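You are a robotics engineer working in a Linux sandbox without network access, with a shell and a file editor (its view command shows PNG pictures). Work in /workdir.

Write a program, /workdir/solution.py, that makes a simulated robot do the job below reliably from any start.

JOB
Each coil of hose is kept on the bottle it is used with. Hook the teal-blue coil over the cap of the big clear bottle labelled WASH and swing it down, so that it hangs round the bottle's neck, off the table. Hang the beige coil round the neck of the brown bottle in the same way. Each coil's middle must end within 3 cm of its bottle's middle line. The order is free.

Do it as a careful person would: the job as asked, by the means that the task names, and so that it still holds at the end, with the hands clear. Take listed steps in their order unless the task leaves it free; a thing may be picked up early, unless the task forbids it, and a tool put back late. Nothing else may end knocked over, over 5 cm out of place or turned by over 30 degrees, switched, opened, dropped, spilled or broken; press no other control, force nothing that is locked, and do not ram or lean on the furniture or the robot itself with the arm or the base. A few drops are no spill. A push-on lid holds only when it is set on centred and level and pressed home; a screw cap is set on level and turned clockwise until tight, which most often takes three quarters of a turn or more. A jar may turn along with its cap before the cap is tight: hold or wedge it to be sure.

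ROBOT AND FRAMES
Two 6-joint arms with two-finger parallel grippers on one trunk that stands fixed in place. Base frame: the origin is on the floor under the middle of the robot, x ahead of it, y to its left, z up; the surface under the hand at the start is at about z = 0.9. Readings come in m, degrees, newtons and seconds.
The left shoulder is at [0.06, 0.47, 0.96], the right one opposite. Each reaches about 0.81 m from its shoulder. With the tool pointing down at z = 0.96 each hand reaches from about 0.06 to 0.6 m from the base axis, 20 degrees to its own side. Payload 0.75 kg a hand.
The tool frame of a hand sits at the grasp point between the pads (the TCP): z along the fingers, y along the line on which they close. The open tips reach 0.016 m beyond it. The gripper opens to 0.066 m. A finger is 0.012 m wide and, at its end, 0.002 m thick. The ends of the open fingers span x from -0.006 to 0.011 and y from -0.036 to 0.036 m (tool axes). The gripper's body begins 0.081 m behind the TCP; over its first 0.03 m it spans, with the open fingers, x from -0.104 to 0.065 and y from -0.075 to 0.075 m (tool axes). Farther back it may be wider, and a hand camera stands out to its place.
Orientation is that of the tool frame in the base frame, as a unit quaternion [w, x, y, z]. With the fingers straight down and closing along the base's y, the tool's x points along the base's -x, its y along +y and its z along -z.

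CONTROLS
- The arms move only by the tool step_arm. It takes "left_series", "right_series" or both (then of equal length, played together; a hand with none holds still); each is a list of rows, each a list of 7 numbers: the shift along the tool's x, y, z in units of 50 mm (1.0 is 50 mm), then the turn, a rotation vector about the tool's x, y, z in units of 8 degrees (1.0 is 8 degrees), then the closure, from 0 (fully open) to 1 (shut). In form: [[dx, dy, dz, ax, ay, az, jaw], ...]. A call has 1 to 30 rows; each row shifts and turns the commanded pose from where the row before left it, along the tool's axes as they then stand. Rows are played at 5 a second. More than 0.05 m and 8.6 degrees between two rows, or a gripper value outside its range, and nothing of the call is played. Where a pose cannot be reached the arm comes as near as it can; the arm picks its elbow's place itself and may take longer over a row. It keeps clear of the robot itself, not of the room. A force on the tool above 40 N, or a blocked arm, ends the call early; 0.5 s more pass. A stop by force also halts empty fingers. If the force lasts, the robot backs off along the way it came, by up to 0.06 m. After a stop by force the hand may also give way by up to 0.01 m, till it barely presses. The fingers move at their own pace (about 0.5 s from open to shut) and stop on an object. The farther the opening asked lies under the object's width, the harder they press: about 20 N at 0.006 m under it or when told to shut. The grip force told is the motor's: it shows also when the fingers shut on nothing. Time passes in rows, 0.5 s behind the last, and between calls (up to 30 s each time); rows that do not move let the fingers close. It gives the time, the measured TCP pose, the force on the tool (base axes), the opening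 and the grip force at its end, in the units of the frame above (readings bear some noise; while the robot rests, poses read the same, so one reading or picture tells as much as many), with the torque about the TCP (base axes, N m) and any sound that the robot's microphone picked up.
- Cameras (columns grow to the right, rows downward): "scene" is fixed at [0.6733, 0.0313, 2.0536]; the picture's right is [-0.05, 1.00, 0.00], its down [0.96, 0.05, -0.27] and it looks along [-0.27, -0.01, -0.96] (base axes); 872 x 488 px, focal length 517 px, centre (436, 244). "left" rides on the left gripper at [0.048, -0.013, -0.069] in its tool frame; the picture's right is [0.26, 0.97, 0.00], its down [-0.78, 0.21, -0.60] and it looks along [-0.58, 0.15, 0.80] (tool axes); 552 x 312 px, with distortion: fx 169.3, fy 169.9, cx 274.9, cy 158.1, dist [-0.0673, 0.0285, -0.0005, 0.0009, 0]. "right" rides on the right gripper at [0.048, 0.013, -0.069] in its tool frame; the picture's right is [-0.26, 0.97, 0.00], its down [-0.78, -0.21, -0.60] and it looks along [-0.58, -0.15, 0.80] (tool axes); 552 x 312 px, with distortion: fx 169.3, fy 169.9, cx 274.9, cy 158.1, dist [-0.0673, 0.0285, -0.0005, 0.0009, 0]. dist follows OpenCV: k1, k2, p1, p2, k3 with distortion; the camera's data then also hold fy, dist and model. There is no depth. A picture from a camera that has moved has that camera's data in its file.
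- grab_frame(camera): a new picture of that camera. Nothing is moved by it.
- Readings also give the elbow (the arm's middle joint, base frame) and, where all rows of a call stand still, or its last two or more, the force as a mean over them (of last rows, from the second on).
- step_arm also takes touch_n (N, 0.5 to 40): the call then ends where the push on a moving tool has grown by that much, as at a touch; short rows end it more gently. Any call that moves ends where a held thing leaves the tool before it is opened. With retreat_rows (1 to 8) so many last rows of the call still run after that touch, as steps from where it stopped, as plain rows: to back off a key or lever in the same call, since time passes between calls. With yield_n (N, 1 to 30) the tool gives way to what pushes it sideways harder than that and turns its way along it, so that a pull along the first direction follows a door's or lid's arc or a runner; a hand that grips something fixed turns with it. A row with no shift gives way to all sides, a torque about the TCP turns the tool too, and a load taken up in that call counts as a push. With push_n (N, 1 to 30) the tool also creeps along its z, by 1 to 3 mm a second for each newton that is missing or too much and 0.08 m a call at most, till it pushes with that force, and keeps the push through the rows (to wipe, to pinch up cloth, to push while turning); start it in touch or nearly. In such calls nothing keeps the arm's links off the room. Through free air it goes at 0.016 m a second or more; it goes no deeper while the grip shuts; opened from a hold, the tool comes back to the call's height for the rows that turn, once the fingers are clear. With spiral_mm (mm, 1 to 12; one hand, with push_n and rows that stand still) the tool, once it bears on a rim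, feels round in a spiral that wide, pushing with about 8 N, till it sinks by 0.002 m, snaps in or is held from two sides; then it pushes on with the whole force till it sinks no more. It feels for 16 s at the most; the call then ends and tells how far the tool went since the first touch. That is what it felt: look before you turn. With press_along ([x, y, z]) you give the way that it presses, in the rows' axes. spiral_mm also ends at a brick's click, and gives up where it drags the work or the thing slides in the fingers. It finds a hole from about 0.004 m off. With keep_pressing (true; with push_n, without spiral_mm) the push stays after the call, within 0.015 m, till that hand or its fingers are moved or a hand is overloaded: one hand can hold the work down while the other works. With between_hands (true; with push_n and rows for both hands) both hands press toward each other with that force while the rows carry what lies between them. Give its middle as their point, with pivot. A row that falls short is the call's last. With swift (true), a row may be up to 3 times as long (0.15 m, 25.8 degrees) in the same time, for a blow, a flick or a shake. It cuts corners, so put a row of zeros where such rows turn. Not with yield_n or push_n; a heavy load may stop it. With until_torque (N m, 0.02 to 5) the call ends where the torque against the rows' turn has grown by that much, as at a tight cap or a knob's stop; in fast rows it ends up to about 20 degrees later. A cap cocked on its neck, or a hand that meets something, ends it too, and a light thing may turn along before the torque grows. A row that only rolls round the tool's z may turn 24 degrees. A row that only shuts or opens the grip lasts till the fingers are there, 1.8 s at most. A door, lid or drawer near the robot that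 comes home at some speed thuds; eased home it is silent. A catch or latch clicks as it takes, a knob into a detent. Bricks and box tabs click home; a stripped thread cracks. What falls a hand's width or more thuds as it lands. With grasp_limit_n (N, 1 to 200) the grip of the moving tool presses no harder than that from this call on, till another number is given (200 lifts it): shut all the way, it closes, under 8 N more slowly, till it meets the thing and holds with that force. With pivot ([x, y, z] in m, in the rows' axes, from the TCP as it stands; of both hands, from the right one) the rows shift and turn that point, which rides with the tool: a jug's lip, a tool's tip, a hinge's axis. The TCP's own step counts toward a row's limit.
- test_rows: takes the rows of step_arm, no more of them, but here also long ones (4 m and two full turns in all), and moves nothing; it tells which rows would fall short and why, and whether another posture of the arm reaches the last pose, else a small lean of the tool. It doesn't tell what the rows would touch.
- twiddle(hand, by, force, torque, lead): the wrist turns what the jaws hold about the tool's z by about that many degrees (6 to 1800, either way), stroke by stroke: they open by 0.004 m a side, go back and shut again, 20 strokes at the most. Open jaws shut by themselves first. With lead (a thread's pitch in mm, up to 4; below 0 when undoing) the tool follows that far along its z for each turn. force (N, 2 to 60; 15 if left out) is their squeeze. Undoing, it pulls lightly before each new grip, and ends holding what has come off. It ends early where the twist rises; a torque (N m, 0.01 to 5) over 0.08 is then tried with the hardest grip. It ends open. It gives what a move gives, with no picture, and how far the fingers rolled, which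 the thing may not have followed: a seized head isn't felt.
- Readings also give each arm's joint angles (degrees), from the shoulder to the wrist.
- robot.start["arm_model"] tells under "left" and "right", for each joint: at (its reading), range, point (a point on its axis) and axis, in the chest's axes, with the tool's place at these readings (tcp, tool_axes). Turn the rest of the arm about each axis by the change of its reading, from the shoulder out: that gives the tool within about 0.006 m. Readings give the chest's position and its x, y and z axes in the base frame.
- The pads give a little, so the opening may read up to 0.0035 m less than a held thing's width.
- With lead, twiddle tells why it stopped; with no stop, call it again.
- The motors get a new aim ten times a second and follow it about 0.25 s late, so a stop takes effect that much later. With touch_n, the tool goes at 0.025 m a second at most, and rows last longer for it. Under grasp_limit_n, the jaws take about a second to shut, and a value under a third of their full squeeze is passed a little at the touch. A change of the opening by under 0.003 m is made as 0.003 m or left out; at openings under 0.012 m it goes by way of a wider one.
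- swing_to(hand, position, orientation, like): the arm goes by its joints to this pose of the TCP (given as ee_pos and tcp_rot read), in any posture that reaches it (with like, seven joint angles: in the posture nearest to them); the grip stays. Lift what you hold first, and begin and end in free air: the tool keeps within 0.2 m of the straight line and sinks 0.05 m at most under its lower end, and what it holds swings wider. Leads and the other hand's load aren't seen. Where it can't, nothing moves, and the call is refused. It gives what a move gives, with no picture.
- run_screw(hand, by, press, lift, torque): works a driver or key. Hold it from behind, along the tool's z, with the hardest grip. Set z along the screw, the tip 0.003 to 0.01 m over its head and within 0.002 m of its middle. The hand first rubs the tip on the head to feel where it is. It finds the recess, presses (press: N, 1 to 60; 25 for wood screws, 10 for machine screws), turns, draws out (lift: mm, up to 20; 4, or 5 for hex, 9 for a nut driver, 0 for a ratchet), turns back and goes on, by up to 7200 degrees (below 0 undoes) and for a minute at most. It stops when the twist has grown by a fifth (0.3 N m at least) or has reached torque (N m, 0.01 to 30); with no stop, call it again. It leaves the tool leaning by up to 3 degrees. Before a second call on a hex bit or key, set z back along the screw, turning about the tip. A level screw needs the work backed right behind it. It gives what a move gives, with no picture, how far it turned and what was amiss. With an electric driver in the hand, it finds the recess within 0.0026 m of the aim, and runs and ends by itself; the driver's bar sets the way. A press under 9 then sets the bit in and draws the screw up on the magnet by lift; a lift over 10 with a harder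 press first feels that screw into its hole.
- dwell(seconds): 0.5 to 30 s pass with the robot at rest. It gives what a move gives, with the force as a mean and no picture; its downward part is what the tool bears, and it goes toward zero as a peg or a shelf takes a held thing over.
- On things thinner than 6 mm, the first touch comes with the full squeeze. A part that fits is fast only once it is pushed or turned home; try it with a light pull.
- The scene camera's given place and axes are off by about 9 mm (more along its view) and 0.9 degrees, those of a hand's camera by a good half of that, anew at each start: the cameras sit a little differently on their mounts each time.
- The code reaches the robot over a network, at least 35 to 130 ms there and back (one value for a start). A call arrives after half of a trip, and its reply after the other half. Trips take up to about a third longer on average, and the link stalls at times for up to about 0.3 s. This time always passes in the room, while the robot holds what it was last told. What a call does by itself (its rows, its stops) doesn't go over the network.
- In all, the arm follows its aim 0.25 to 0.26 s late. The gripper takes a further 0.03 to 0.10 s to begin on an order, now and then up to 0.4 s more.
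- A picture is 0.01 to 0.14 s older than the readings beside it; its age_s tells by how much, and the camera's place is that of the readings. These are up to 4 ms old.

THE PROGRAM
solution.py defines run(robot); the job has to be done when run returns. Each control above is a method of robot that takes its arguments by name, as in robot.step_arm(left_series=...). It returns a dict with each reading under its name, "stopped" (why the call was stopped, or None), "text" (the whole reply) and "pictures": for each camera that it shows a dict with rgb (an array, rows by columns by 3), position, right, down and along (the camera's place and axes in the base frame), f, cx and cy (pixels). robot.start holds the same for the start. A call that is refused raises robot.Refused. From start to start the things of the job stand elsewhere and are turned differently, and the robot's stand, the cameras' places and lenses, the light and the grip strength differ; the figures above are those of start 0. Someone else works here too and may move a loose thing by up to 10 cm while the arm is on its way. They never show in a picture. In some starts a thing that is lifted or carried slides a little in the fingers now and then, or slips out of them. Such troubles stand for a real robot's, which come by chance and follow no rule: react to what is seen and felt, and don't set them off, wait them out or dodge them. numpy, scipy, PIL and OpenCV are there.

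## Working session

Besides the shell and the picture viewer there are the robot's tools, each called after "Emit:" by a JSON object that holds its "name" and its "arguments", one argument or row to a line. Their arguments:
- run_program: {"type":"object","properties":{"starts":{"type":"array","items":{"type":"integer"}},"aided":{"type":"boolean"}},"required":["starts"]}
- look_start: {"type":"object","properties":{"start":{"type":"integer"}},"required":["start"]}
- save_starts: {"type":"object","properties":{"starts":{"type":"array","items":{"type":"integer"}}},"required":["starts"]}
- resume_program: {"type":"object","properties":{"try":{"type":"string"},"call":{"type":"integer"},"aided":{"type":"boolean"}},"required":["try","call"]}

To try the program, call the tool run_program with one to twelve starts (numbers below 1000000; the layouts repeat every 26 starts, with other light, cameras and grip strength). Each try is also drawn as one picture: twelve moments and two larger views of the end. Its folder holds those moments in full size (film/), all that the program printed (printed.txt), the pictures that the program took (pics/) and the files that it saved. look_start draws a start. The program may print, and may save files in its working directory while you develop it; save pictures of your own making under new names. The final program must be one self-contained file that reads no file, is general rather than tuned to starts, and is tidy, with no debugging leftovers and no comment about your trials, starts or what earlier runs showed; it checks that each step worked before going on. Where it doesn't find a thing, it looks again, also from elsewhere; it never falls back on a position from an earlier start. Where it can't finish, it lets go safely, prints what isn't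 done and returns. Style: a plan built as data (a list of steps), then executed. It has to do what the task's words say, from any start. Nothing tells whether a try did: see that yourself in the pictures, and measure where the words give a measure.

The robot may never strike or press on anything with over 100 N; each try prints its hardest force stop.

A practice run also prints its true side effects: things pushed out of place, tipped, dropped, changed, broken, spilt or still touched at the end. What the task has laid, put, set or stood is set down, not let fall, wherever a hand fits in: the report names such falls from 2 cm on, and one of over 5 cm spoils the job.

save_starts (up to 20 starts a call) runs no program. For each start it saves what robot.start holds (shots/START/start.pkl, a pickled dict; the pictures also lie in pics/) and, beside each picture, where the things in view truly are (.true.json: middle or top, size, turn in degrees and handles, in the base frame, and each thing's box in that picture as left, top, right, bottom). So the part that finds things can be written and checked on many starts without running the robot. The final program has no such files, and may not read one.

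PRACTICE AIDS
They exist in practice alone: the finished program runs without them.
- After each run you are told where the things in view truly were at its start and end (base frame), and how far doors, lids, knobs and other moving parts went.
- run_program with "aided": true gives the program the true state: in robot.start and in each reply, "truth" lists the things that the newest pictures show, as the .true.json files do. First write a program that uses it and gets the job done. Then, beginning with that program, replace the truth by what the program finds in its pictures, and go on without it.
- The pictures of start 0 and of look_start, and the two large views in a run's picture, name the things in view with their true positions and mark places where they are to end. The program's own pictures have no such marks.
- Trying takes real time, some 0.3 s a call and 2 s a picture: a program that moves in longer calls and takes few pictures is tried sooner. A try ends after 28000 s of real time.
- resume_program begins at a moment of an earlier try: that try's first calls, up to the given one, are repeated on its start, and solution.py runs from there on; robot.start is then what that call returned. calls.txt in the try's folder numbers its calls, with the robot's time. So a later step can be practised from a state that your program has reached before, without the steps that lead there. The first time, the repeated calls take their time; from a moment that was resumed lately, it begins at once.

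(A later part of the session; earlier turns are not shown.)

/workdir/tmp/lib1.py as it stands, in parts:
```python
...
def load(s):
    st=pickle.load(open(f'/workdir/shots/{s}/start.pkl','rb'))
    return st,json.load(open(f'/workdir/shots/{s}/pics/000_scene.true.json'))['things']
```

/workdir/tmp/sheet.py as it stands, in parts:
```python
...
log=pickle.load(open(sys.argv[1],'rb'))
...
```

View /workdir/tmp/a.png

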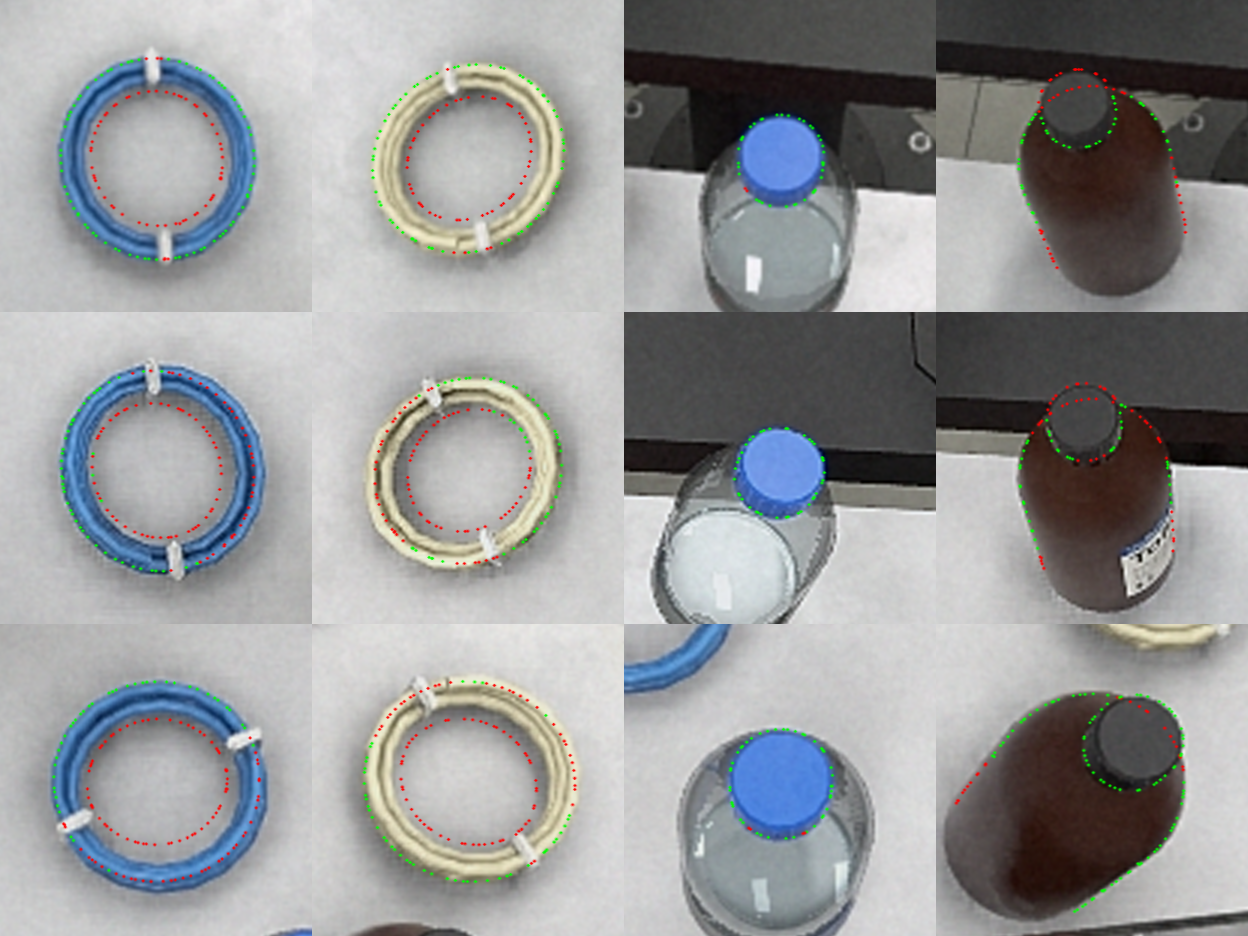

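```bash
cd /workdir && ls -la . src tmp runs && cat src/p1_geometry.py
```

```text
.:
total 40
drwxr-xr-x  8 agent agent 4096 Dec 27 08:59 .
drwxr-xr-x 22 root  root  4096 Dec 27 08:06 ..
drwxr-xr-x  2 agent agent 4096 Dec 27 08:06 pics
drwxr-xr-x  8 agent agent 4096 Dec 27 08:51 runs
drwxr-xr-x 42 agent agent 4096 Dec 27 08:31 shots
-rw-r--r--  1 agent agent 4265 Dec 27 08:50 solution.py
drwxr-xr-x  2 agent agent 4096 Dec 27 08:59 src
drwxr-xr-x  3 agent agent 4096 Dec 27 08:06 start0
drwxr-xr-x  2 agent agent 4096 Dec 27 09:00 tmp

runs:
total 32
drwxr-xr-x 8 agent agent 4096 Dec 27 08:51 .
drwxr-xr-x 8 agent agent 4096 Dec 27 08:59 ..
drwxr-xr-x 3 agent agent 4096 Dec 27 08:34 003_start7
drwxr-xr-x 4 agent agent 4096 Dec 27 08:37 004_start5
drwxr-xr-x 4 agent agent 4096 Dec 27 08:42 005_start5
drwxr-xr-x 4 agent agent 4096 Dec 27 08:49 006_start5
drwxr-xr-x 4 agent agent 4096 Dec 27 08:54 007_start11
drwxr-xr-x 4 agent agent 4096 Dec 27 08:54 007_start3

src:
total 28
drwxr-xr-x 2 agent agent  4096 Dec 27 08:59 .
drwxr-xr-x 8 agent agent  4096 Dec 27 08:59 ..
-rw-r--r-- 1 agent agent  8132 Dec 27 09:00 p1_geometry.py
-rw-r--r-- 1 agent agent 10044 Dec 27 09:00 p2_vision.py

tmp:
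total 22332
drwxr-xr-x 2 agent agent    4096 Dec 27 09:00 .
drwxr-xr-x 8 agent agent    4096 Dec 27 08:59 ..
-rw-r--r-- 1 agent agent 1378528 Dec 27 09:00 a.png
-rw-r--r-- 1 agent agent 2378246 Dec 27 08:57 b.png
-rw-r--r-- 1 agent agent    1660 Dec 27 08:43 expl.py
-rw-r--r-- 1 agent agent    1273 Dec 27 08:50 kin.py
-rw-r--r-- 1 agent agent    1553 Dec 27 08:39 lib0.py
-rw-r--r-- 1 agent agent    2990 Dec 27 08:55 lib1.py
-rw-r--r-- 1 agent agent 3808125 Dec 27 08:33 m0.png
-rw-r--r-- 1 agent agent 3666722 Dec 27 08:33 m12.png
-rw-r--r-- 1 agent agent 3843090 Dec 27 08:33 m18.png
-rw-r--r-- 1 agent agent 3899204 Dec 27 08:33 m24.png
-rw-r--r-- 1 agent agent 3838719 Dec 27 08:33 m6.png
-rw-r--r-- 1 agent agent     768 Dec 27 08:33 mont.py
-rw-r--r-- 1 agent agent     428 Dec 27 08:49 sheet.py
-rw-r--r-- 1 agent agent     738 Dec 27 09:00 t.py
-rw-r--r-- 1 agent agent    1077 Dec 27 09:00 viz.py
"""Hang each coil of hose round the neck of its bottle.

The scene camera finds the things roughly; the hand cameras measure them from close by.
Lengths are in metres and angles in radians; places are in the base frame unless named otherwise.
"""
from dataclasses import dataclass, field, replace
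from itertools import product

import cv2
import numpy as np
from scipy.ndimage import map_coordinates
from scipy.optimize import minimize
from scipy.spatial.transform import Rotation

DEG = np.pi / 180
UP = np.array([0.0, 0.0, 1.0])
BENCH_Z = 0.9


class Setback(Exception):
    """A step did not work out; the task it belongs to has to be taken up again."""


# ---------------------------------------------------------------- geometry

def unit(v):
    return v / np.maximum(np.linalg.norm(v, axis=-1, keepdims=True), 1e-12)


def length(v):
    return float(np.linalg.norm(v))


def about(axis, angle):
    """Rotation matrices about a coordinate axis (0, 1 or 2)."""
    angle = np.asarray(angle, float)
    i, j = (axis + 1) % 3, (axis + 2) % 3
    matrix = np.zeros(angle.shape + (3, 3))
    matrix[..., axis, axis] = 1
    matrix[..., i, i] = matrix[..., j, j] = np.cos(angle)
    matrix[..., j, i] = np.sin(angle)
    matrix[..., i, j] = -np.sin(angle)
    return matrix


def turn(rotation_vector):
    return Rotation.from_rotvec(rotation_vector).as_matrix()


def turn_vector(matrix):
    return Rotation.from_matrix(matrix).as_rotvec()


def turn_between(a, b):
    """The smallest rotation that takes the unit vector a to the unit vector b."""
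    axis = np.cross(a, b)
    return turn(unit(axis) * np.arctan2(length(axis), a @ b))


@dataclass(frozen=True)
class Pose:
    """A place p and axes R; both may carry leading batch dimensions."""
    p: np.ndarray
    R: np.ndarray = field(default_factory=lambda: np.eye(3))

    def __matmul__(self, other):
        return Pose(self.p + (self.R @ other.p[..., None])[..., 0], self.R @ other.R)

    def __getitem__(self, index):
        return Pose(self.p[index], self.R[index])

    def inverse(self):
        back = np.swapaxes(self.R, -1, -2)
        return Pose(-(back @ self.p[..., None])[..., 0], back)

    def carry(self, points):
        return points @ np.swapaxes(self.R, -1, -2) + self.p[..., None, :]

    def shifted(self, by):
        return Pose(self.p + by, self.R)

    @property
    def axis(self):
        return self.R[..., 2]

    @property
    def lean(self):
        return np.arccos(np.clip(self.R[..., 2, 2], -1, 1))


def ring_points(radius, count, z=0.0):
    angle = np.arange(count) * 2 * np.pi / count
    return np.c_[radius * np.cos(angle), radius * np.sin(angle), np.full(count, z)]


def rounded_box(r0, r1, z0, z1, corner):
    """A rectangle with round corners in the (radius, height) plane, anticlockwise."""
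    centres = [(r1 - corner, z0 + corner), (r1 - corner, z1 - corner),
               (r0 + corner, z1 - corner), (r0 + corner, z0 + corner)]
    return [(r + corner * np.cos(a), z + corner * np.sin(a))
            for k, (r, z) in enumerate(centres) for a in np.linspace(k - 1, k, 13) * np.pi / 2]


class Surface:
    """Points and outward normals of a profile turned about the z axis.
    One that can hide a part of its own outline comes with its signed distance."""

    def __init__(self, profile, distance=None, around=160, spacing=0.003):
        profile = np.asarray(profile, float)
        self.distance = distance
        places, normals = [], []
        for a, b in zip(profile[:-1], profile[1:]):
            count = int(np.ceil(length(b - a) / spacing))
            for k in range(count):
                places.append(a + (b - a) * (k + 0.5) / count)
                normals.append(unit(np.array([b[1] - a[1], a[0] - b[0]])))
        outward = ring_points(1.0, around)[:, None]
        self.points, self.normals = ((v[:, :1] * outward + v[:, 1:] * UP).reshape(-1, 3)
                                     for v in (np.array(places), np.array(normals)))


class Solid:
    """Signed distance to an upright solid of revolution that stands on the bench."""
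    CELL, REACH, HEIGHT = 0.001, 0.25, 0.45

    def __init__(self, profile):
        profile = np.asarray(profile, float)
        grid = np.stack(np.meshgrid(np.arange(0, self.REACH, self.CELL),
                                    np.arange(0, self.HEIGHT, self.CELL), indexing="ij"), -1)
        distance = np.full(grid.shape[:2], np.inf)
        for a, b in zip(profile[:-1], profile[1:]):
            share = np.clip((grid - a) @ (b - a) / ((b - a) @ (b - a)), 0, 1)
            distance = np.minimum(distance, np.linalg.norm(grid - a - share[..., None] * (b - a), axis=-1))
        inside = grid[..., 0] < np.interp(grid[..., 1], profile[:, 1], profile[:, 0], right=0)
        self.table = np.where(inside, -distance, distance)
        self.top = profile[:, 1].max()

    def distance(self, offsets):
        index = np.stack([np.hypot(offsets[..., 0], offsets[..., 1]), offsets[..., 2]]) / self.CELL
        return map_coordinates(self.table, index, order=1, mode="nearest")


# ---------------------------------------------------------------- the things

def ramp(value, low, high):
    return np.clip((value - low) / (high - low), 0, 1)


def excess(a, b):
    return (a - b) / (a + b + 0.04)


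def is_teal(r, g, b):
    return ramp(excess(b, r), 0.1, 0.22) * ramp((g - r) / (np.abs(b - r) + 0.01), 0.3, 0.38)


def is_blue(r, g, b):
    return ramp(excess(b, r), 0.1, 0.22) * ramp((g - r) / (np.abs(b - r) + 0.01), 0.46, 0.39)


def is_beige(r, g, b):
    return ramp(excess(g, b), 0.03, 0.06) * ramp(np.abs(excess(r, g) - 0.015), 0.07, 0.04) * ramp(g, 0.25, 0.4)


def is_brown(r, g, b):
    return ramp(excess(r, g), 0.04, 0.09) * ramp(r, 0.55, 0.42)


def is_black(r, g, b):
    return ramp(np.abs(excess(r, g)) + np.abs(excess(b, g)), 0.13, 0.07) * ramp(g, 0.7, 0.58)


@dataclass(frozen=True, eq=False)
class Part:
    """A piece of one colour. Its outline is where the channel mix `contrast` drops."""
    surface: Surface
    colour: callable
    contrast: tuple


@dataclass(frozen=True, eq=False)
class Thing:
    """Something to be found. A coil's frame is at its middle, a bottle's under its foot."""
    name: str
    parts: tuple
    rest: float
    seen_at: float
    solid: Solid = None
    seat: float = 0.0


COIL_RADIUS, COIL_HALF_WIDTH, COIL_HALF_HEIGHT, HOSE_RADIUS = 0.0515, 0.0095, 0.0095, 0.0045


def coil_distance(local):
    across = np.abs(np.hypot(local[..., 0], local[..., 1]) - COIL_RADIUS) - COIL_HALF_WIDTH + HOSE_RADIUS
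    along = np.abs(local[..., 2]) - COIL_HALF_HEIGHT + HOSE_RADIUS
    return np.hypot(np.maximum(across, 0), np.maximum(along, 0)) - HOSE_RADIUS


COIL_SECTION = rounded_box(COIL_RADIUS - COIL_HALF_WIDTH, COIL_RADIUS + COIL_HALF_WIDTH,
                           -COIL_HALF_HEIGHT, COIL_HALF_HEIGHT, HOSE_RADIUS)
COIL_SURFACE = Surface(COIL_SECTION + COIL_SECTION[:1], coil_distance)
BROWN_BODY = [(0.048, 0.0), (0.048, 0.125), (0.0474, 0.134), (0.046, 0.142), (0.0438, 0.15), (0.0408, 0.158),
              (0.0368, 0.166), (0.0318, 0.174), (0.026, 0.182), (0.018, 0.19)]
BROWN_CAP = rounded_box(0, 0.0217, 0.204, 0.223, 0.002)[:26]
WASH_BODY = [(0.0505, 0.0), (0.0505, 0.128), (0.048, 0.142), (0.042, 0.155), (0.032, 0.168), (0.022, 0.178)]
WASH_CAP = rounded_box(0, 0.0248, 0.187, 0.211, 0.002)[:26]

TEAL_COIL = Thing("teal-blue coil", (Part(COIL_SURFACE, is_teal, (-1, 0, 1)),), BENCH_Z + 0.013, 0.0)
BEIGE_COIL = Thing("beige coil", (Part(COIL_SURFACE, is_beige, (1, 1, -2)),), BENCH_Z + 0.013, 0.0)
WASH_BOTTLE = Thing("WASH bottle", (Part(Surface(WASH_CAP), is_blue, (-1, 0, 1)),), BENCH_Z, 0.205,
                    Solid(WASH_BODY + [(0.022, 0.186), (0.0255, 0.187), (0.0255, 0.211), (0, 0.2111)]), 0.158)
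BROWN_BOTTLE = Thing("brown bottle", (Part(Surface(BROWN_BODY), is_brown, (1, -1.5, -0.5)),
                                      Part(Surface(BROWN_CAP), is_black, (-2, 1.5, 0))), BENCH_Z, 0.14,
                     Solid(BROWN_BODY + [(0.017, 0.203), (0.022, 0.204), (0.022, 0.223), (0, 0.2231)]), 0.16)
COILS, BOTTLES = (TEAL_COIL, BEIGE_COIL), (WASH_BOTTLE, BROWN_BOTTLE)
```

```bash
cd /workdir && cat src/p2_vision.py && cat tmp/lib1.py && cat tmp/viz.py && cat tmp/expl.py
```

```text
# ---------------------------------------------------------------- seeing

class View:
    """One picture, white-balanced on the bench, with the pose of its camera."""

    def __init__(self, picture, white=None):
        self.rgb = picture["rgb"].astype(np.float32)
        self.height, self.width = self.rgb.shape[:2]
        axes = np.array([picture[name] for name in ("right", "down", "along")], float).T
        self.pose = Pose(np.array(picture["position"], float), Rotation.from_matrix(axes).as_matrix())
        self.focal = np.array([picture["f"], picture.get("fy", picture["f"])])
        self.centre = np.array([picture["cx"], picture["cy"]])
        self.lens = np.array(picture.get("dist", np.zeros(5)), float)
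        self.hidden = np.zeros((self.height, self.width), np.uint8)
        self.white = self._bench_white(white)
        self.rgb /= self.white
        self._colours = {}

    def _bench_white(self, before):
        grid = np.array(list(product(np.arange(0.3, 0.75, 0.01), np.arange(-0.5, 0.6, 0.01), [BENCH_Z])))
        pixels = self.project(grid)
        seen = self.sample(self.rgb, pixels[self.shows(pixels)])
        seen = seen[(seen.min(1) > 0.75 * seen.max(1)) & (seen.min(1) > 110)]
        if len(seen) < 150:
            return np.full(3, 220, np.float32) if before is None else before
        level = seen.sum(1)
        bright = np.median(seen[level >= np.median(level)], 0)
        unclipped = seen[(seen.max(1) < 248) & (level > 0.7 * bright.sum())]
        if len(unclipped) < 100:
            return bright
        tint = np.median(unclipped / unclipped.mean(1, keepdims=True), 0)
        return (tint * bright.mean()).astype(np.float32)

    def project(self, points):
        return to_pixels((points - self.pose.p) @ self.pose.R, self.focal, self.centre, self.lens)

    def on_level(self, pixel, z):
        """Where the ray through a pixel meets the level z, or None."""
        matrix = np.array([[self.focal[0], 0, self.centre[0]], [0, self.focal[1], self.centre[1]], [0, 0, 1]])
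        x, y = cv2.undistortPoints(np.array([[pixel]], float), matrix, self.lens)[0, 0]
        ray = self.pose.R @ [x, y, 1]
        far = (z - self.pose.p[2]) / ray[2]
        return self.pose.p + far * ray if far > 0 else None

    def shows(self, pixels):
        inside = np.all((pixels > 2) & (pixels < [self.width - 3, self.height - 3]), -1)
        index = np.where(inside[..., None], pixels, 0).round().astype(int)
        return inside & (self.hidden[index[..., 1], index[..., 0]] == 0)

    def hide(self, points, margin):
        """Leave out of all fits the part of the picture that this convex body covers."""
        pixels = self.project(points)
        pixels = pixels[np.abs(pixels).max(1) < 5000]
        if len(pixels) > 2:
            hull = cv2.convexHull(pixels.round().astype(np.int32))
            cv2.fillConvexPoly(self.hidden, hull, 1)
            cv2.polylines(self.hidden, [hull], True, 1, 2 * margin + 1)

    @staticmethod
    def sample(image, pixels):
        index = np.stack([pixels[..., 1], pixels[..., 0]])
        if image.ndim == 2:
            return map_coordinates(image, index, order=1, mode="nearest")
        return np.stack([map_coordinates(image[..., k], index, order=1, mode="nearest") for k in range(3)], -1)

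    def maps(self, colour, contrast):
        """How much each pixel is of the colour, and the channel mix that shows its edges."""
        if colour not in self._colours:
            smooth = cv2.GaussianBlur(self.rgb, (0, 0), 0.8)
            self._colours[colour] = colour(*cv2.split(smooth)), smooth @ np.array(contrast, np.float32)
        return self._colours[colour]

    def pixel_size(self, points):
        return np.maximum((points - self.pose.p) @ self.pose.axis, 0.02) / self.focal[0]

    def outline(self, surface, pose):
        """Evenly spread points, with normals, where the line of sight grazes the surface."""
        eye = (self.pose.p - pose.p) @ pose.R
        slant = np.abs(np.sum(unit(surface.points - eye) * surface.normals, 1))
        grazing = np.flatnonzero(slant < 0.08)
        grazing = grazing[np.argsort(slant[grazing])]
        cells = np.floor(self.project(pose.carry(surface.points[grazing])) / 3) @ [1, 1e5]
        chosen = grazing[np.unique(cells, return_index=True)[1]]
        points, normals = surface.points[chosen], surface.normals[chosen]
        if surface.distance:
            beside = points + 0.002 * normals
            rays = beside[:, None] + np.linspace(-0.12, 0.12, 49)[:, None] * unit(beside - eye)[:, None]
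            bare = surface.distance(rays).min(1) > 0
            points, normals = points[bare], normals[bare]
        return pose.carry(points), normals @ pose.R.T

    def edges(self, points, normals, colour, contrast, reach):
        """For outline points: how far out along its normal the edge lies (nan if there is none
        within `reach` pixels), and whether the picture can show that point."""
        likeness, mix = self.maps(colour, contrast)
        size = self.pixel_size(points)
        steps = np.arange(-reach - 3, reach + 3.1, 0.5)
        pixels = self.project(points[:, None] + (steps * size[:, None])[..., None] * normals[:, None])
        shown, like, level = self.shows(pixels), self.sample(likeness, pixels), self.sample(mix, pixels)
        inside, outside = np.maximum(like[:, 2:-10], like[:, :-12]), like[:, 12:]
        drop = level[:, 4:-8] - level[:, 8:-4]
        score = np.where(shown[:, 2:-10] & shown[:, 10:-2] & (inside > 0.5) & (outside < 0.5), drop, 0)
        best = np.clip(np.argmax(score * (1 - 0.5 * (steps[6:-6] / reach) ** 2), 1), 1, score.shape[1] - 2)
        rows = np.arange(len(points))
        before, peak, after = (drop[rows, best + k] for k in (-1, 0, 1))
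        fraction = np.clip((after - before) / np.maximum(4 * peak - 2 * before - 2 * after, 1e-6), -1, 1)
        offset = (steps[6:-6][best] + 0.5 * fraction) * size
        middle = len(steps) // 2
        return np.where(score[rows, best] > 0.025, offset, np.nan), shown[:, middle - 4] & shown[:, middle + 4]


def to_pixels(local, focal, centre, lens):
    """Points in a camera's axes to pixels; what lies behind or far aside lands far outside."""
    depth = np.maximum(local[..., 2], 1e-4)
    x, y = local[..., 0] / depth, local[..., 1] / depth
    r2 = np.minimum(x * x + y * y, 4.0)
    k1, k2, p1, p2, k3 = lens
    gain = 1 + r2 * (k1 + r2 * (k2 + r2 * k3))
    xy = np.clip(x * y, -2, 2)
    u = x * gain + 2 * p1 * xy + p2 * (r2 + 2 * np.minimum(x * x, 4))
    v = y * gain + 2 * p2 * xy + p1 * (r2 + 2 * np.minimum(y * y, 4))
    return np.stack([u, v], -1) * focal + centre


@dataclass
class Sighting:
    pose: Pose
    support: float
    shown: float
    count: int


def settle(measure, pose, slack, reaches):
    """Move a pose till the outline that `measure(pose, reach)` gives lies on the picture's edges.
    `slack` is how far it is expected to move: along x, y, z and about x, y, z."""
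    start, slack = pose, np.asarray(slack, float)
    for reach in reaches:
        points, normals, size, offset, shown = measure(pose, reach)
        found = ~np.isnan(offset)
        slope = (np.c_[normals, np.cross(points - pose.p, normals)] / size[:, None] * slack)[found]
        miss = (offset / size)[found]
        gone = np.r_[pose.p - start.p, turn_vector(pose.R @ start.R.T)] / slack
        step, weight = np.zeros(6), np.ones(len(miss))
        for spread in (reach, reach / 2, reach / 4, reach / 4):
            weight = 0.3 / (1 + ((miss - slope @ step) / max(spread, 0.7)) ** 2) ** 2
            step = np.linalg.solve(slope.T * weight @ slope + np.eye(6), slope.T @ (weight * miss) - gone)
        pose = Pose(pose.p + step[:3] * slack[:3], turn(step[3:] * slack[3:]) @ pose.R)
    count = int(np.sum(np.abs(miss - slope @ step) < 1.5))
    return Sighting(pose, count / max(shown.sum(), count, 1), shown.sum() / max(len(shown), 1), count)


def fit(view, thing, pose, slack, reach=6):
    def measure(at, within):
        columns = []
        for part in thing.parts:
            points, normals = view.outline(part.surface, at)
            columns.append((points, normals, view.pixel_size(points),
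                            *view.edges(points, normals, part.colour, part.contrast, within)))
        return [np.concatenate(column) for column in zip(*columns)]
    return settle(measure, pose, slack, (reach, reach, max(reach // 2, 4), 4, 3, 3))


def slide(view, thing, pose, radius):
    """The level shift of a pose, within `radius`, at which the thing's colours fill its outline best."""
    shifts = np.array(list(product(np.linspace(-radius, radius, 21), repeat=2)))
    shifts = np.c_[shifts, np.zeros(len(shifts))]
    score = np.zeros(len(shifts))
    for part in thing.parts:
        likeness, _ = view.maps(part.colour, part.contrast)
        points, normals = view.outline(part.surface, pose)
        pick = np.linspace(0, len(points) - 1, min(len(points), 120)).astype(int)
        inner, outer = (view.project(points[pick] + side * normals[pick] + shifts[:, None]) for side in (-0.005, 0.005))
        step = view.sample(likeness, inner) - view.sample(likeness, outer)
        score += np.sum(step * (view.shows(inner) & view.shows(outer)), 1) / max(len(pick), 1)
    return pose.shifted(shifts[np.argmax(score)])


def patches(view, thing):
    """Poses on the bench for the largest patches of the thing's colour."""
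    part = thing.parts[0]
    mask = (view.maps(part.colour, part.contrast)[0] > 0.5) & (view.hidden == 0)
    _, _, stats, centres = cv2.connectedComponentsWithStats(mask.astype(np.uint8))
    poses = []
    for area, centre in sorted(zip(stats[1:, cv2.CC_STAT_AREA], map(tuple, centres[1:])), reverse=True):
        place = view.on_level(centre, thing.rest + thing.seen_at)
        if place is not None and 0.15 < place[0] < 0.9 and abs(place[1]) < 0.9:
            if 2e-4 < area * view.pixel_size(place) ** 2 < 0.05:
                poses.append(Pose(np.r_[place[:2], thing.rest]))
    return poses[:10]


import numpy as np, pickle, cv2, json
from scipy.spatial.transform import Rotation as Rot
def q2R(q): return Rot.from_quat([q[1],q[2],q[3],q[0]]).as_matrix()
def R2q(R):
    x,y,z,w=Rot.from_matrix(R).as_quat(); return [float(w),float(x),float(y),float(z)]
def pose(r,h): return np.array(r[h+'_ee_pos']),q2R(r[h+'_tcp_rot'])
def tool(az,tilt,roll):
    R0=np.diag([-1.,1,-1])
    return Rot.from_euler('z',az,degrees=True).as_matrix()@Rot.from_euler('y',-tilt,degrees=True).as_matrix()@R0@Rot.from_euler('z',roll,degrees=True).as_matrix()
def rows(p0,R0,p1,R1,jaw,step=0.03,ang=7):
    rv=Rot.from_matrix(R0.T@R1).as_rotvec()
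    n=max(1,int(np.ceil(max(np.linalg.norm(p1-p0)/step,np.degrees(np.linalg.norm(rv))/ang))))
    out=[];R=R0
    for i in range(n):
        out.append(list(R.T@(p1-p0)/n/0.05)+list(np.degrees(rv)/n/8)+[jaw])
        R=R@Rot.from_rotvec(rv/n).as_matrix()
    return [[float(x) for x in r] for r in out]
def proj(c,P):
    P=np.asarray(P,float).reshape(-1,3)
    X=(P-np.array(c['position']))@np.array([c['right'],c['down'],c['along']]).T
    x=X[:,0]/X[:,2];y=X[:,1]/X[:,2]
    if 'dist' in c:
        k1,k2,p1,p2,k3=c['dist']; r2=x*x+y*y; g=1+k1*r2+k2*r2**2+k3*r2**3
        x,y=x*g+2*p1*x*y+p2*(r2+2*x*x),y*g+p1*(r2+2*y*y)+2*p2*x*y
    return np.c_[c['cx']+c['f']*x,c['cy']+c.get('fy',c['f'])*y]
def circ(c,r,z,n=72):
    a=np.linspace(0,2*np.pi,n); return np.c_[c[0]+r*np.cos(a),c[1]+r*np.sin(a),np.full(n,z)]
def draw(im,uv,s,col): cv2.polylines(im,[np.round(((uv+.5)*s-.5)*16).astype(np.int32)],False,col,1,cv2.LINE_AA,4)
def rot(axis,a):
    a=np.asarray(a,float); c,s=np.cos(a),np.sin(a); R=np.zeros(a.shape+(3,3)); i,j=(axis+1)%3,(axis+2)%3
    R[...,axis,axis]=1; R[...,i,i]=c; R[...,j,j]=c; R[...,i,j]=-s; R[...,j,i]=s
    return R
L1,L2,L3=0.3058,0.3,0.1997
FLIP=np.array([[0,0,1.],[0,1,0],[-1,0,0]])
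def fk(S,q):
    q=np.asarray(q,float)
    A=rot(2,q[...,0]); B=A@rot(1,q[...,1]-np.pi/2); C=B@rot(1,q[...,2]); D=C@rot(0,q[...,3]); E=D@rot(1,q[...,4]); F=E@rot(0,q[...,5])
    el=S+L1*B[...,0]; w=el+L2*C[...,0]
    return w+L3*F[...,0],F@FLIP,el,w,(A,B,C,D,E,F)
def ik(S,p,R):
    w=p-L3*R[...,2]-S; r=np.hypot(w[...,0],w[...,1]); d=np.hypot(r,w[...,2])
    q0=np.arctan2(w[...,1],w[...,0]); q2=np.arccos(np.clip((d*d-L1*L1-L2*L2)/(2*L1*L2),-1,1))
    q1=np.arctan2(r,w[...,2])-np.arctan2(L2*np.sin(q2),L1+L2*np.cos(q2))
    M=np.swapaxes(rot(2,q0)@rot(1,q1+q2-np.pi/2),-1,-2)@R@FLIP.T
    return np.stack([q0,q1,q2,np.arctan2(M[...,1,0],-M[...,2,0]),np.arccos(np.clip(M[...,0,0],-1,1)),np.arctan2(M[...,0,1],M[...,0,2])],-1)
def jac(S,q):
    p,R,el,w,(A,B,C,D,E,F)=fk(S,q)
    ax=[A[:,2],A[:,1],A[:,1],C[:,0],D[:,1],F[:,0]]; pt=[S,S,el,w,w,w]
    return np.array([np.r_[np.cross(a,p-o),a] for a,o in zip(ax,pt)]).T
SH={'left':np.array([.06,.47,.96]),'right':np.array([.06,-.47,.96])}
def load(s):
    st=pickle.load(open(f'/workdir/shots/{s}/start.pkl','rb'))
    return st,json.load(open(f'/workdir/shots/{s}/pics/000_scene.true.json'))['things']
def overlay(view,items,scale=2,crop=None):
    im=np.clip(view.rgb*215,0,255).astype(np.uint8)[...,::-1].copy()
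    im[view.hidden>0]=(im[view.hidden>0]*0.6+np.array([60,0,60])).astype(np.uint8)
    im=cv2.resize(im,None,fx=scale,fy=scale,interpolation=cv2.INTER_CUBIC)
    for th,pose in items:
        for part in th.parts:
            P,N=view.outline(part.surface,pose)
            if not len(P): continue
            off,sh=view.edges(P,N,part.colour,part.contrast,3)
            ok=np.abs(off/view.pixel_size(P))<1.5
            for uv,o,s_ in zip(view.project(P),ok,sh):
                if s_ and np.abs(uv).max()<3000: cv2.circle(im,tuple(np.round(((uv+.5)*scale-.5)*16).astype(int).tolist()),14,(0,255,0) if o else (0,0,255),-1,cv2.LINE_AA,4)
    if crop is not None:
        uv,h=crop; im=cv2.getRectSubPix(im,(int(2*h*scale),)*2,(float(uv[0]*scale),float(uv[1]*scale)))
    return im
def sheet(ims,n,name='tmp/a.png'):
    ims=list(ims)
    while len(ims)%n: ims.append(ims[0]*0)
    cv2.imwrite(name,np.vstack([np.hstack(ims[i:i+n]) for i in range(0,len(ims),n)]))
class X:
    def __init__(s,robot):
        s.robot=robot; s.cmd={h:pose(robot.start,h) for h in('left','right')}; s.log=[]; s.r=robot.start; s.jaw={'left':0,'right':0}; s.truth=robot.start.get('truth')
    def go(s,h,p=None,R=None,jaw=None,step=0.04,hold=0,**k):
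        p=s.cmd[h][0] if p is None else np.array(p,float)
        R=s.cmd[h][1] if R is None else R
        if jaw is not None: s.jaw[h]=jaw
        rs=rows(*s.cmd[h],p,R,s.jaw[h],step=step,ang=8)+[[0,0,0,0,0,0,s.jaw[h]]]*hold
        for i in range(0,len(rs),30):
            r=s.robot.step_arm(**{h+'_series':rs[i:i+30]},**k)
        s.cmd[h]=(p,R)
        q,Q=pose(r,h)
        print(h,'t',r['time_s'],'at',q,'err',np.round((q-p)*1000,1),np.round(np.degrees(Rot.from_matrix(Q@R.T).as_rotvec()),1),r['stopped'],'F',r[h+'_wrist_force'],'gap',r[h+'_finger_gap'],r[h+'_gripper_force'],[l for l in r['text'].split('\n') if not l.startswith(('left_','right_','chest','time','left joints allow','right joints allow'))])
        s.r=r
        return r
    def snap(s,*cs):
        for c in cs:
            r=s.robot.grab_frame(camera=c); s.truth=r.get('truth'); s.log.append(dict(cam=c,pic=r['pictures'][c],truth=s.truth,r={k:v for k,v in s.r.items() if k!='pictures'}))
            print('  snap',len(s.log)-1,c,[(t['centre'],t['tilt'],t['yaw']) for t in s.truth or [] if 'coil' in t['name']])
    def save(s): pickle.dump(s.log,open('log.pkl','wb'))
    def fine(s,h,p,R,n=2,**k):
        p=np.array(p,float)
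        s.go(h,p+s.off.get(h,0),R,**k)
        for i in range(n):
            e=p-pose(s.r,h)[0]
            if np.linalg.norm(e)<0.002: break
            s.go(h,s.cmd[h][0]+e,R)
    off={}
```

```bash
cd /workdir && cat tmp/sheet.py && python tmp/sheet.py runs/006_start5/log.pkl 0,1,2,3,4,14,15,16,17 && python - <<'E'
import pickle
L=pickle.load(open('runs/006_start5/log.pkl','rb'))
for i,e in enumerate(L):
    print(i,e['cam'],[(t['name'],t['centre'],t.get('tilt'),t.get('yaw')) for t in e['truth'] or [] if 'coil' in t['name']])
print(L[0]['truth'])
E
```

```text
import sys,pickle,cv2,numpy as np
log=pickle.load(open(sys.argv[1],'rb'))
idx=[int(i) for i in sys.argv[2].split(',')]
ims=[]
for i in idx:
    im=cv2.resize(log[i]['pic']['rgb'][...,::-1],(552,312),interpolation=cv2.INTER_AREA).copy(); cv2.putText(im,str(i),(5,25),0,.8,(0,0,255),2); ims.append(im)
while len(ims)%3: ims.append(ims[0]*0)
cv2.imwrite('tmp/a.png',np.vstack([np.hstack(ims[i:i+3]) for i in range(0,len(ims),3)]))
0 left [('tied hose coil', [0.514, 0.201, 0.913], 0, -173.0), ('tied hose coil', [0.445, -0.228, 0.913], 0, 152.0)]
1 left [('tied hose coil', [0.514, 0.201, 0.913], 0, -173.0), ('tied hose coil', [0.445, -0.228, 0.913], 0, 152.0)]
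2 left [('tied hose coil', [0.516, 0.202, 0.913], 0, -171.0), ('tied hose coil', [0.445, -0.228, 0.913], 0, 152.0)]
3 left [('tied hose coil', [0.515, 0.21, 0.939], 3, -163.0), ('tied hose coil', [0.445, -0.228, 0.913], 0, 152.0)]
4 left [('tied hose coil', [0.517, 0.209, 1.135], 0, -165.0), ('tied hose coil', [0.445, -0.228, 0.913], 0, 152.0)]
5 left [('tied hose coil', [0.348, 0.117, 1.165], 1, 175.0), ('tied hose coil', [0.445, -0.228, 0.913], 0, 152.0)]
6 scene [('tied hose coil', [0.348, 0.117, 1.165], 1, 175.0), ('tied hose coil', [0.445, -0.228, 0.913], 0, 152.0)]
7 left [('tied hose coil', [0.344, 0.112, 1.106], 2, 175.0), ('tied hose coil', [0.445, -0.228, 0.913], 0, 152.0)]
8 left [('tied hose coil', [0.344, 0.112, 1.081], 2, 176.0), ('tied hose coil', [0.445, -0.228, 0.913], 0, 152.0)]
9 left [('tied hose coil', [0.344, 0.111, 1.061], 3, 176.0), ('tied hose coil', [0.445, -0.228, 0.913], 0, 152.0)]
10 left [('tied hose coil', [0.332, 0.126, 0.913], 0, 176.0), ('tied hose coil', [0.445, -0.228, 0.913], 0, 152.0)]
11 left [('tied hose coil', [0.332, 0.126, 0.913], 0, 176.0), ('tied hose coil', [0.445, -0.228, 0.913], 0, 152.0)]
12 left [('tied hose coil', [0.332, 0.126, 0.913], 0, 176.0), ('tied hose coil', [0.445, -0.228, 0.913], 0, 152.0)]
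13 scene [('tied hose coil', [0.332, 0.126, 0.913], 0, 176.0), ('tied hose coil', [0.445, -0.228, 0.913], 0, 152.0)]
14 right [('tied hose coil', [0.332, 0.126, 0.913], 0, 176.0), ('tied hose coil', [0.445, -0.228, 0.913], 0, 152.0)]
15 right [('tied hose coil', [0.332, 0.126, 0.913], 0, 176.0), ('tied hose coil', [0.445, -0.228, 0.913], 0, 152.0)]
16 right [('tied hose coil', [0.332, 0.126, 0.913], 0, 176.0), ('tied hose coil', [0.45, -0.224, 0.915], 2, 153.0)]
17 right [('tied hose coil', [0.332, 0.126, 0.913], 0, 176.0), ('tied hose coil', [0.438, -0.231, 0.971], 17, 152.0)]
18 right [('tied hose coil', [0.332, 0.126, 0.913], 0, 176.0), ('tied hose coil', [0.436, -0.234, 1.179], 19, 151.0)]
19 right [('tied hose coil', [0.332, 0.126, 0.913], 0, 176.0), ('tied hose coil', [0.425, -0.06, 1.166], 19, 168.0)]
20 scene [('tied hose coil', [0.332, 0.126, 0.913], 0, 176.0), ('tied hose coil', [0.425, -0.06, 1.166], 19, 168.0)]
21 right [('tied hose coil', [0.332, 0.126, 0.913], 0, 176.0), ('tied hose coil', [0.416, -0.068, 1.113], 18, 168.0)]
22 right [('tied hose coil', [0.332, 0.126, 0.913], 0, 176.0), ('tied hose coil', [0.416, -0.069, 1.088], 18, 168.0)]
23 right [('tied hose coil', [0.332, 0.126, 0.913], 0, 176.0), ('tied hose coil', [0.416, -0.068, 1.074], 18, 168.0)]
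24 right [('tied hose coil', [0.332, 0.126, 0.913], 0, 176.0), ('tied hose coil', [0.416, -0.068, 1.056], 18, 168.0)]
25 right [('tied hose coil', [0.332, 0.126, 0.913], 0, 176.0), ('tied hose coil', [0.416, -0.068, 1.056], 18, 168.0)]
26 right [('tied hose coil', [0.332, 0.126, 0.913], 0, 176.0), ('tied hose coil', [0.416, -0.068, 1.056], 18, 168.0)]
27 scene [('tied hose coil', [0.332, 0.126, 0.913], 0, 176.0), ('tied hose coil', [0.416, -0.068, 1.056], 18, 168.0)]
[{'name': 'tied hose coil', 'centre': [0.514, 0.201, 0.913], 'size': [0.124, 0.124, 0.026], 'yaw': -173.0, 'tilt': 0, 'foot_top_z': [0.9, 0.926]}, {'name': 'media bottle', 'centre': [0.344, 0.111, 1.004], 'size': [0.101, 0.101, 0.208], 'yaw': -62.0, 'tilt': 0, 'foot_top_z': [0.9, 1.108]}, {'name': 'tied hose coil', 'centre': [0.445, -0.228, 0.913], 'size': [0.124, 0.124, 0.026], 'yaw': 152.0, 'tilt': 0, 'foot_top_z': [0.9, 0.926]}, {'name': 'reagent bottle', 'centre': [0.422, -0.064, 1.01], 'size': [0.096, 0.096, 0.22], 'yaw': -25.0, 'tilt': 0, 'foot_top_z': [0.9, 1.12]}, {'name': 'beaker', 'centre': [0.564, 0.372, 0.94], 'size': [0.046, 0.044, 0.06], 'yaw': -150.0, 'tilt': 0, 'foot_top_z': [0.91, 0.97]}, {'name': 'bottle cap', 'centre': [0.344, 0.111, 1.099], 'size': [0.049, 0.052, 0.024], 'yaw': -62.0, 'tilt': 0, 'foot_top_z': [1.087, 1.111]}, {'name': 'retort stand', 'centre': [0.624, 0.402, 1.022], 'size': [0.13, 0.24, 0.245], 'yaw': -90.0, 'tilt': 0, 'foot_top_z': [0.9, 1.145]}, {'name': 'bottle cap', 'centre': [0.421, -0.064, 1.113], 'size': [0.044, 0.043, 0.019], 'yaw': -25.0, 'tilt': 0, 'foot_top_z': [1.104, 1.123]}, {'name': 'tube cap', 'centre': [0.252, 0.075, 0.68], 'size': [0.058, 0.061, 0.033], 'yaw': -90.0, 'tilt': 90, 'foot_top_z': [0.65, 0.711]}, {'name': 'tube cap', 'centre': [0.245, 0.169,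 0.627], 'size': [0.058, 0.061, 0.033], 'yaw': -90.0, 'tilt': 90, 'foot_top_z': [0.596, 0.657]}, {'name': 'note sheet', 'centre': [0.62, -0.42, 0.9], 'corners': [[0.73, -0.486, 0.9], [0.72, -0.339, 0.9], [0.51, -0.354, 0.9], [0.52, -0.501, 0.9]], 'top_z': 0.901, 'own_corners': [[0.51, -0.354, 0.9], [0.52, -0.501, 0.9], [0.73, -0.486, 0.9], [0.72, -0.339, 0.9]], 'lies_open': 1.0}, {'name': 'tube cap', 'centre': [0.251, 0.013, 0.68], 'size': [0.058, 0.061, 0.033], 'yaw': -90.0, 'tilt': 90, 'foot_top_z': [0.65, 0.711]}, {'name': 'tube cap', 'centre': [0.234, 0.107, 0.627], 'size': [0.058, 0.061, 0.033], 'yaw': -90.0, 'tilt': 90, 'foot_top_z': [0.596, 0.657]}]
```

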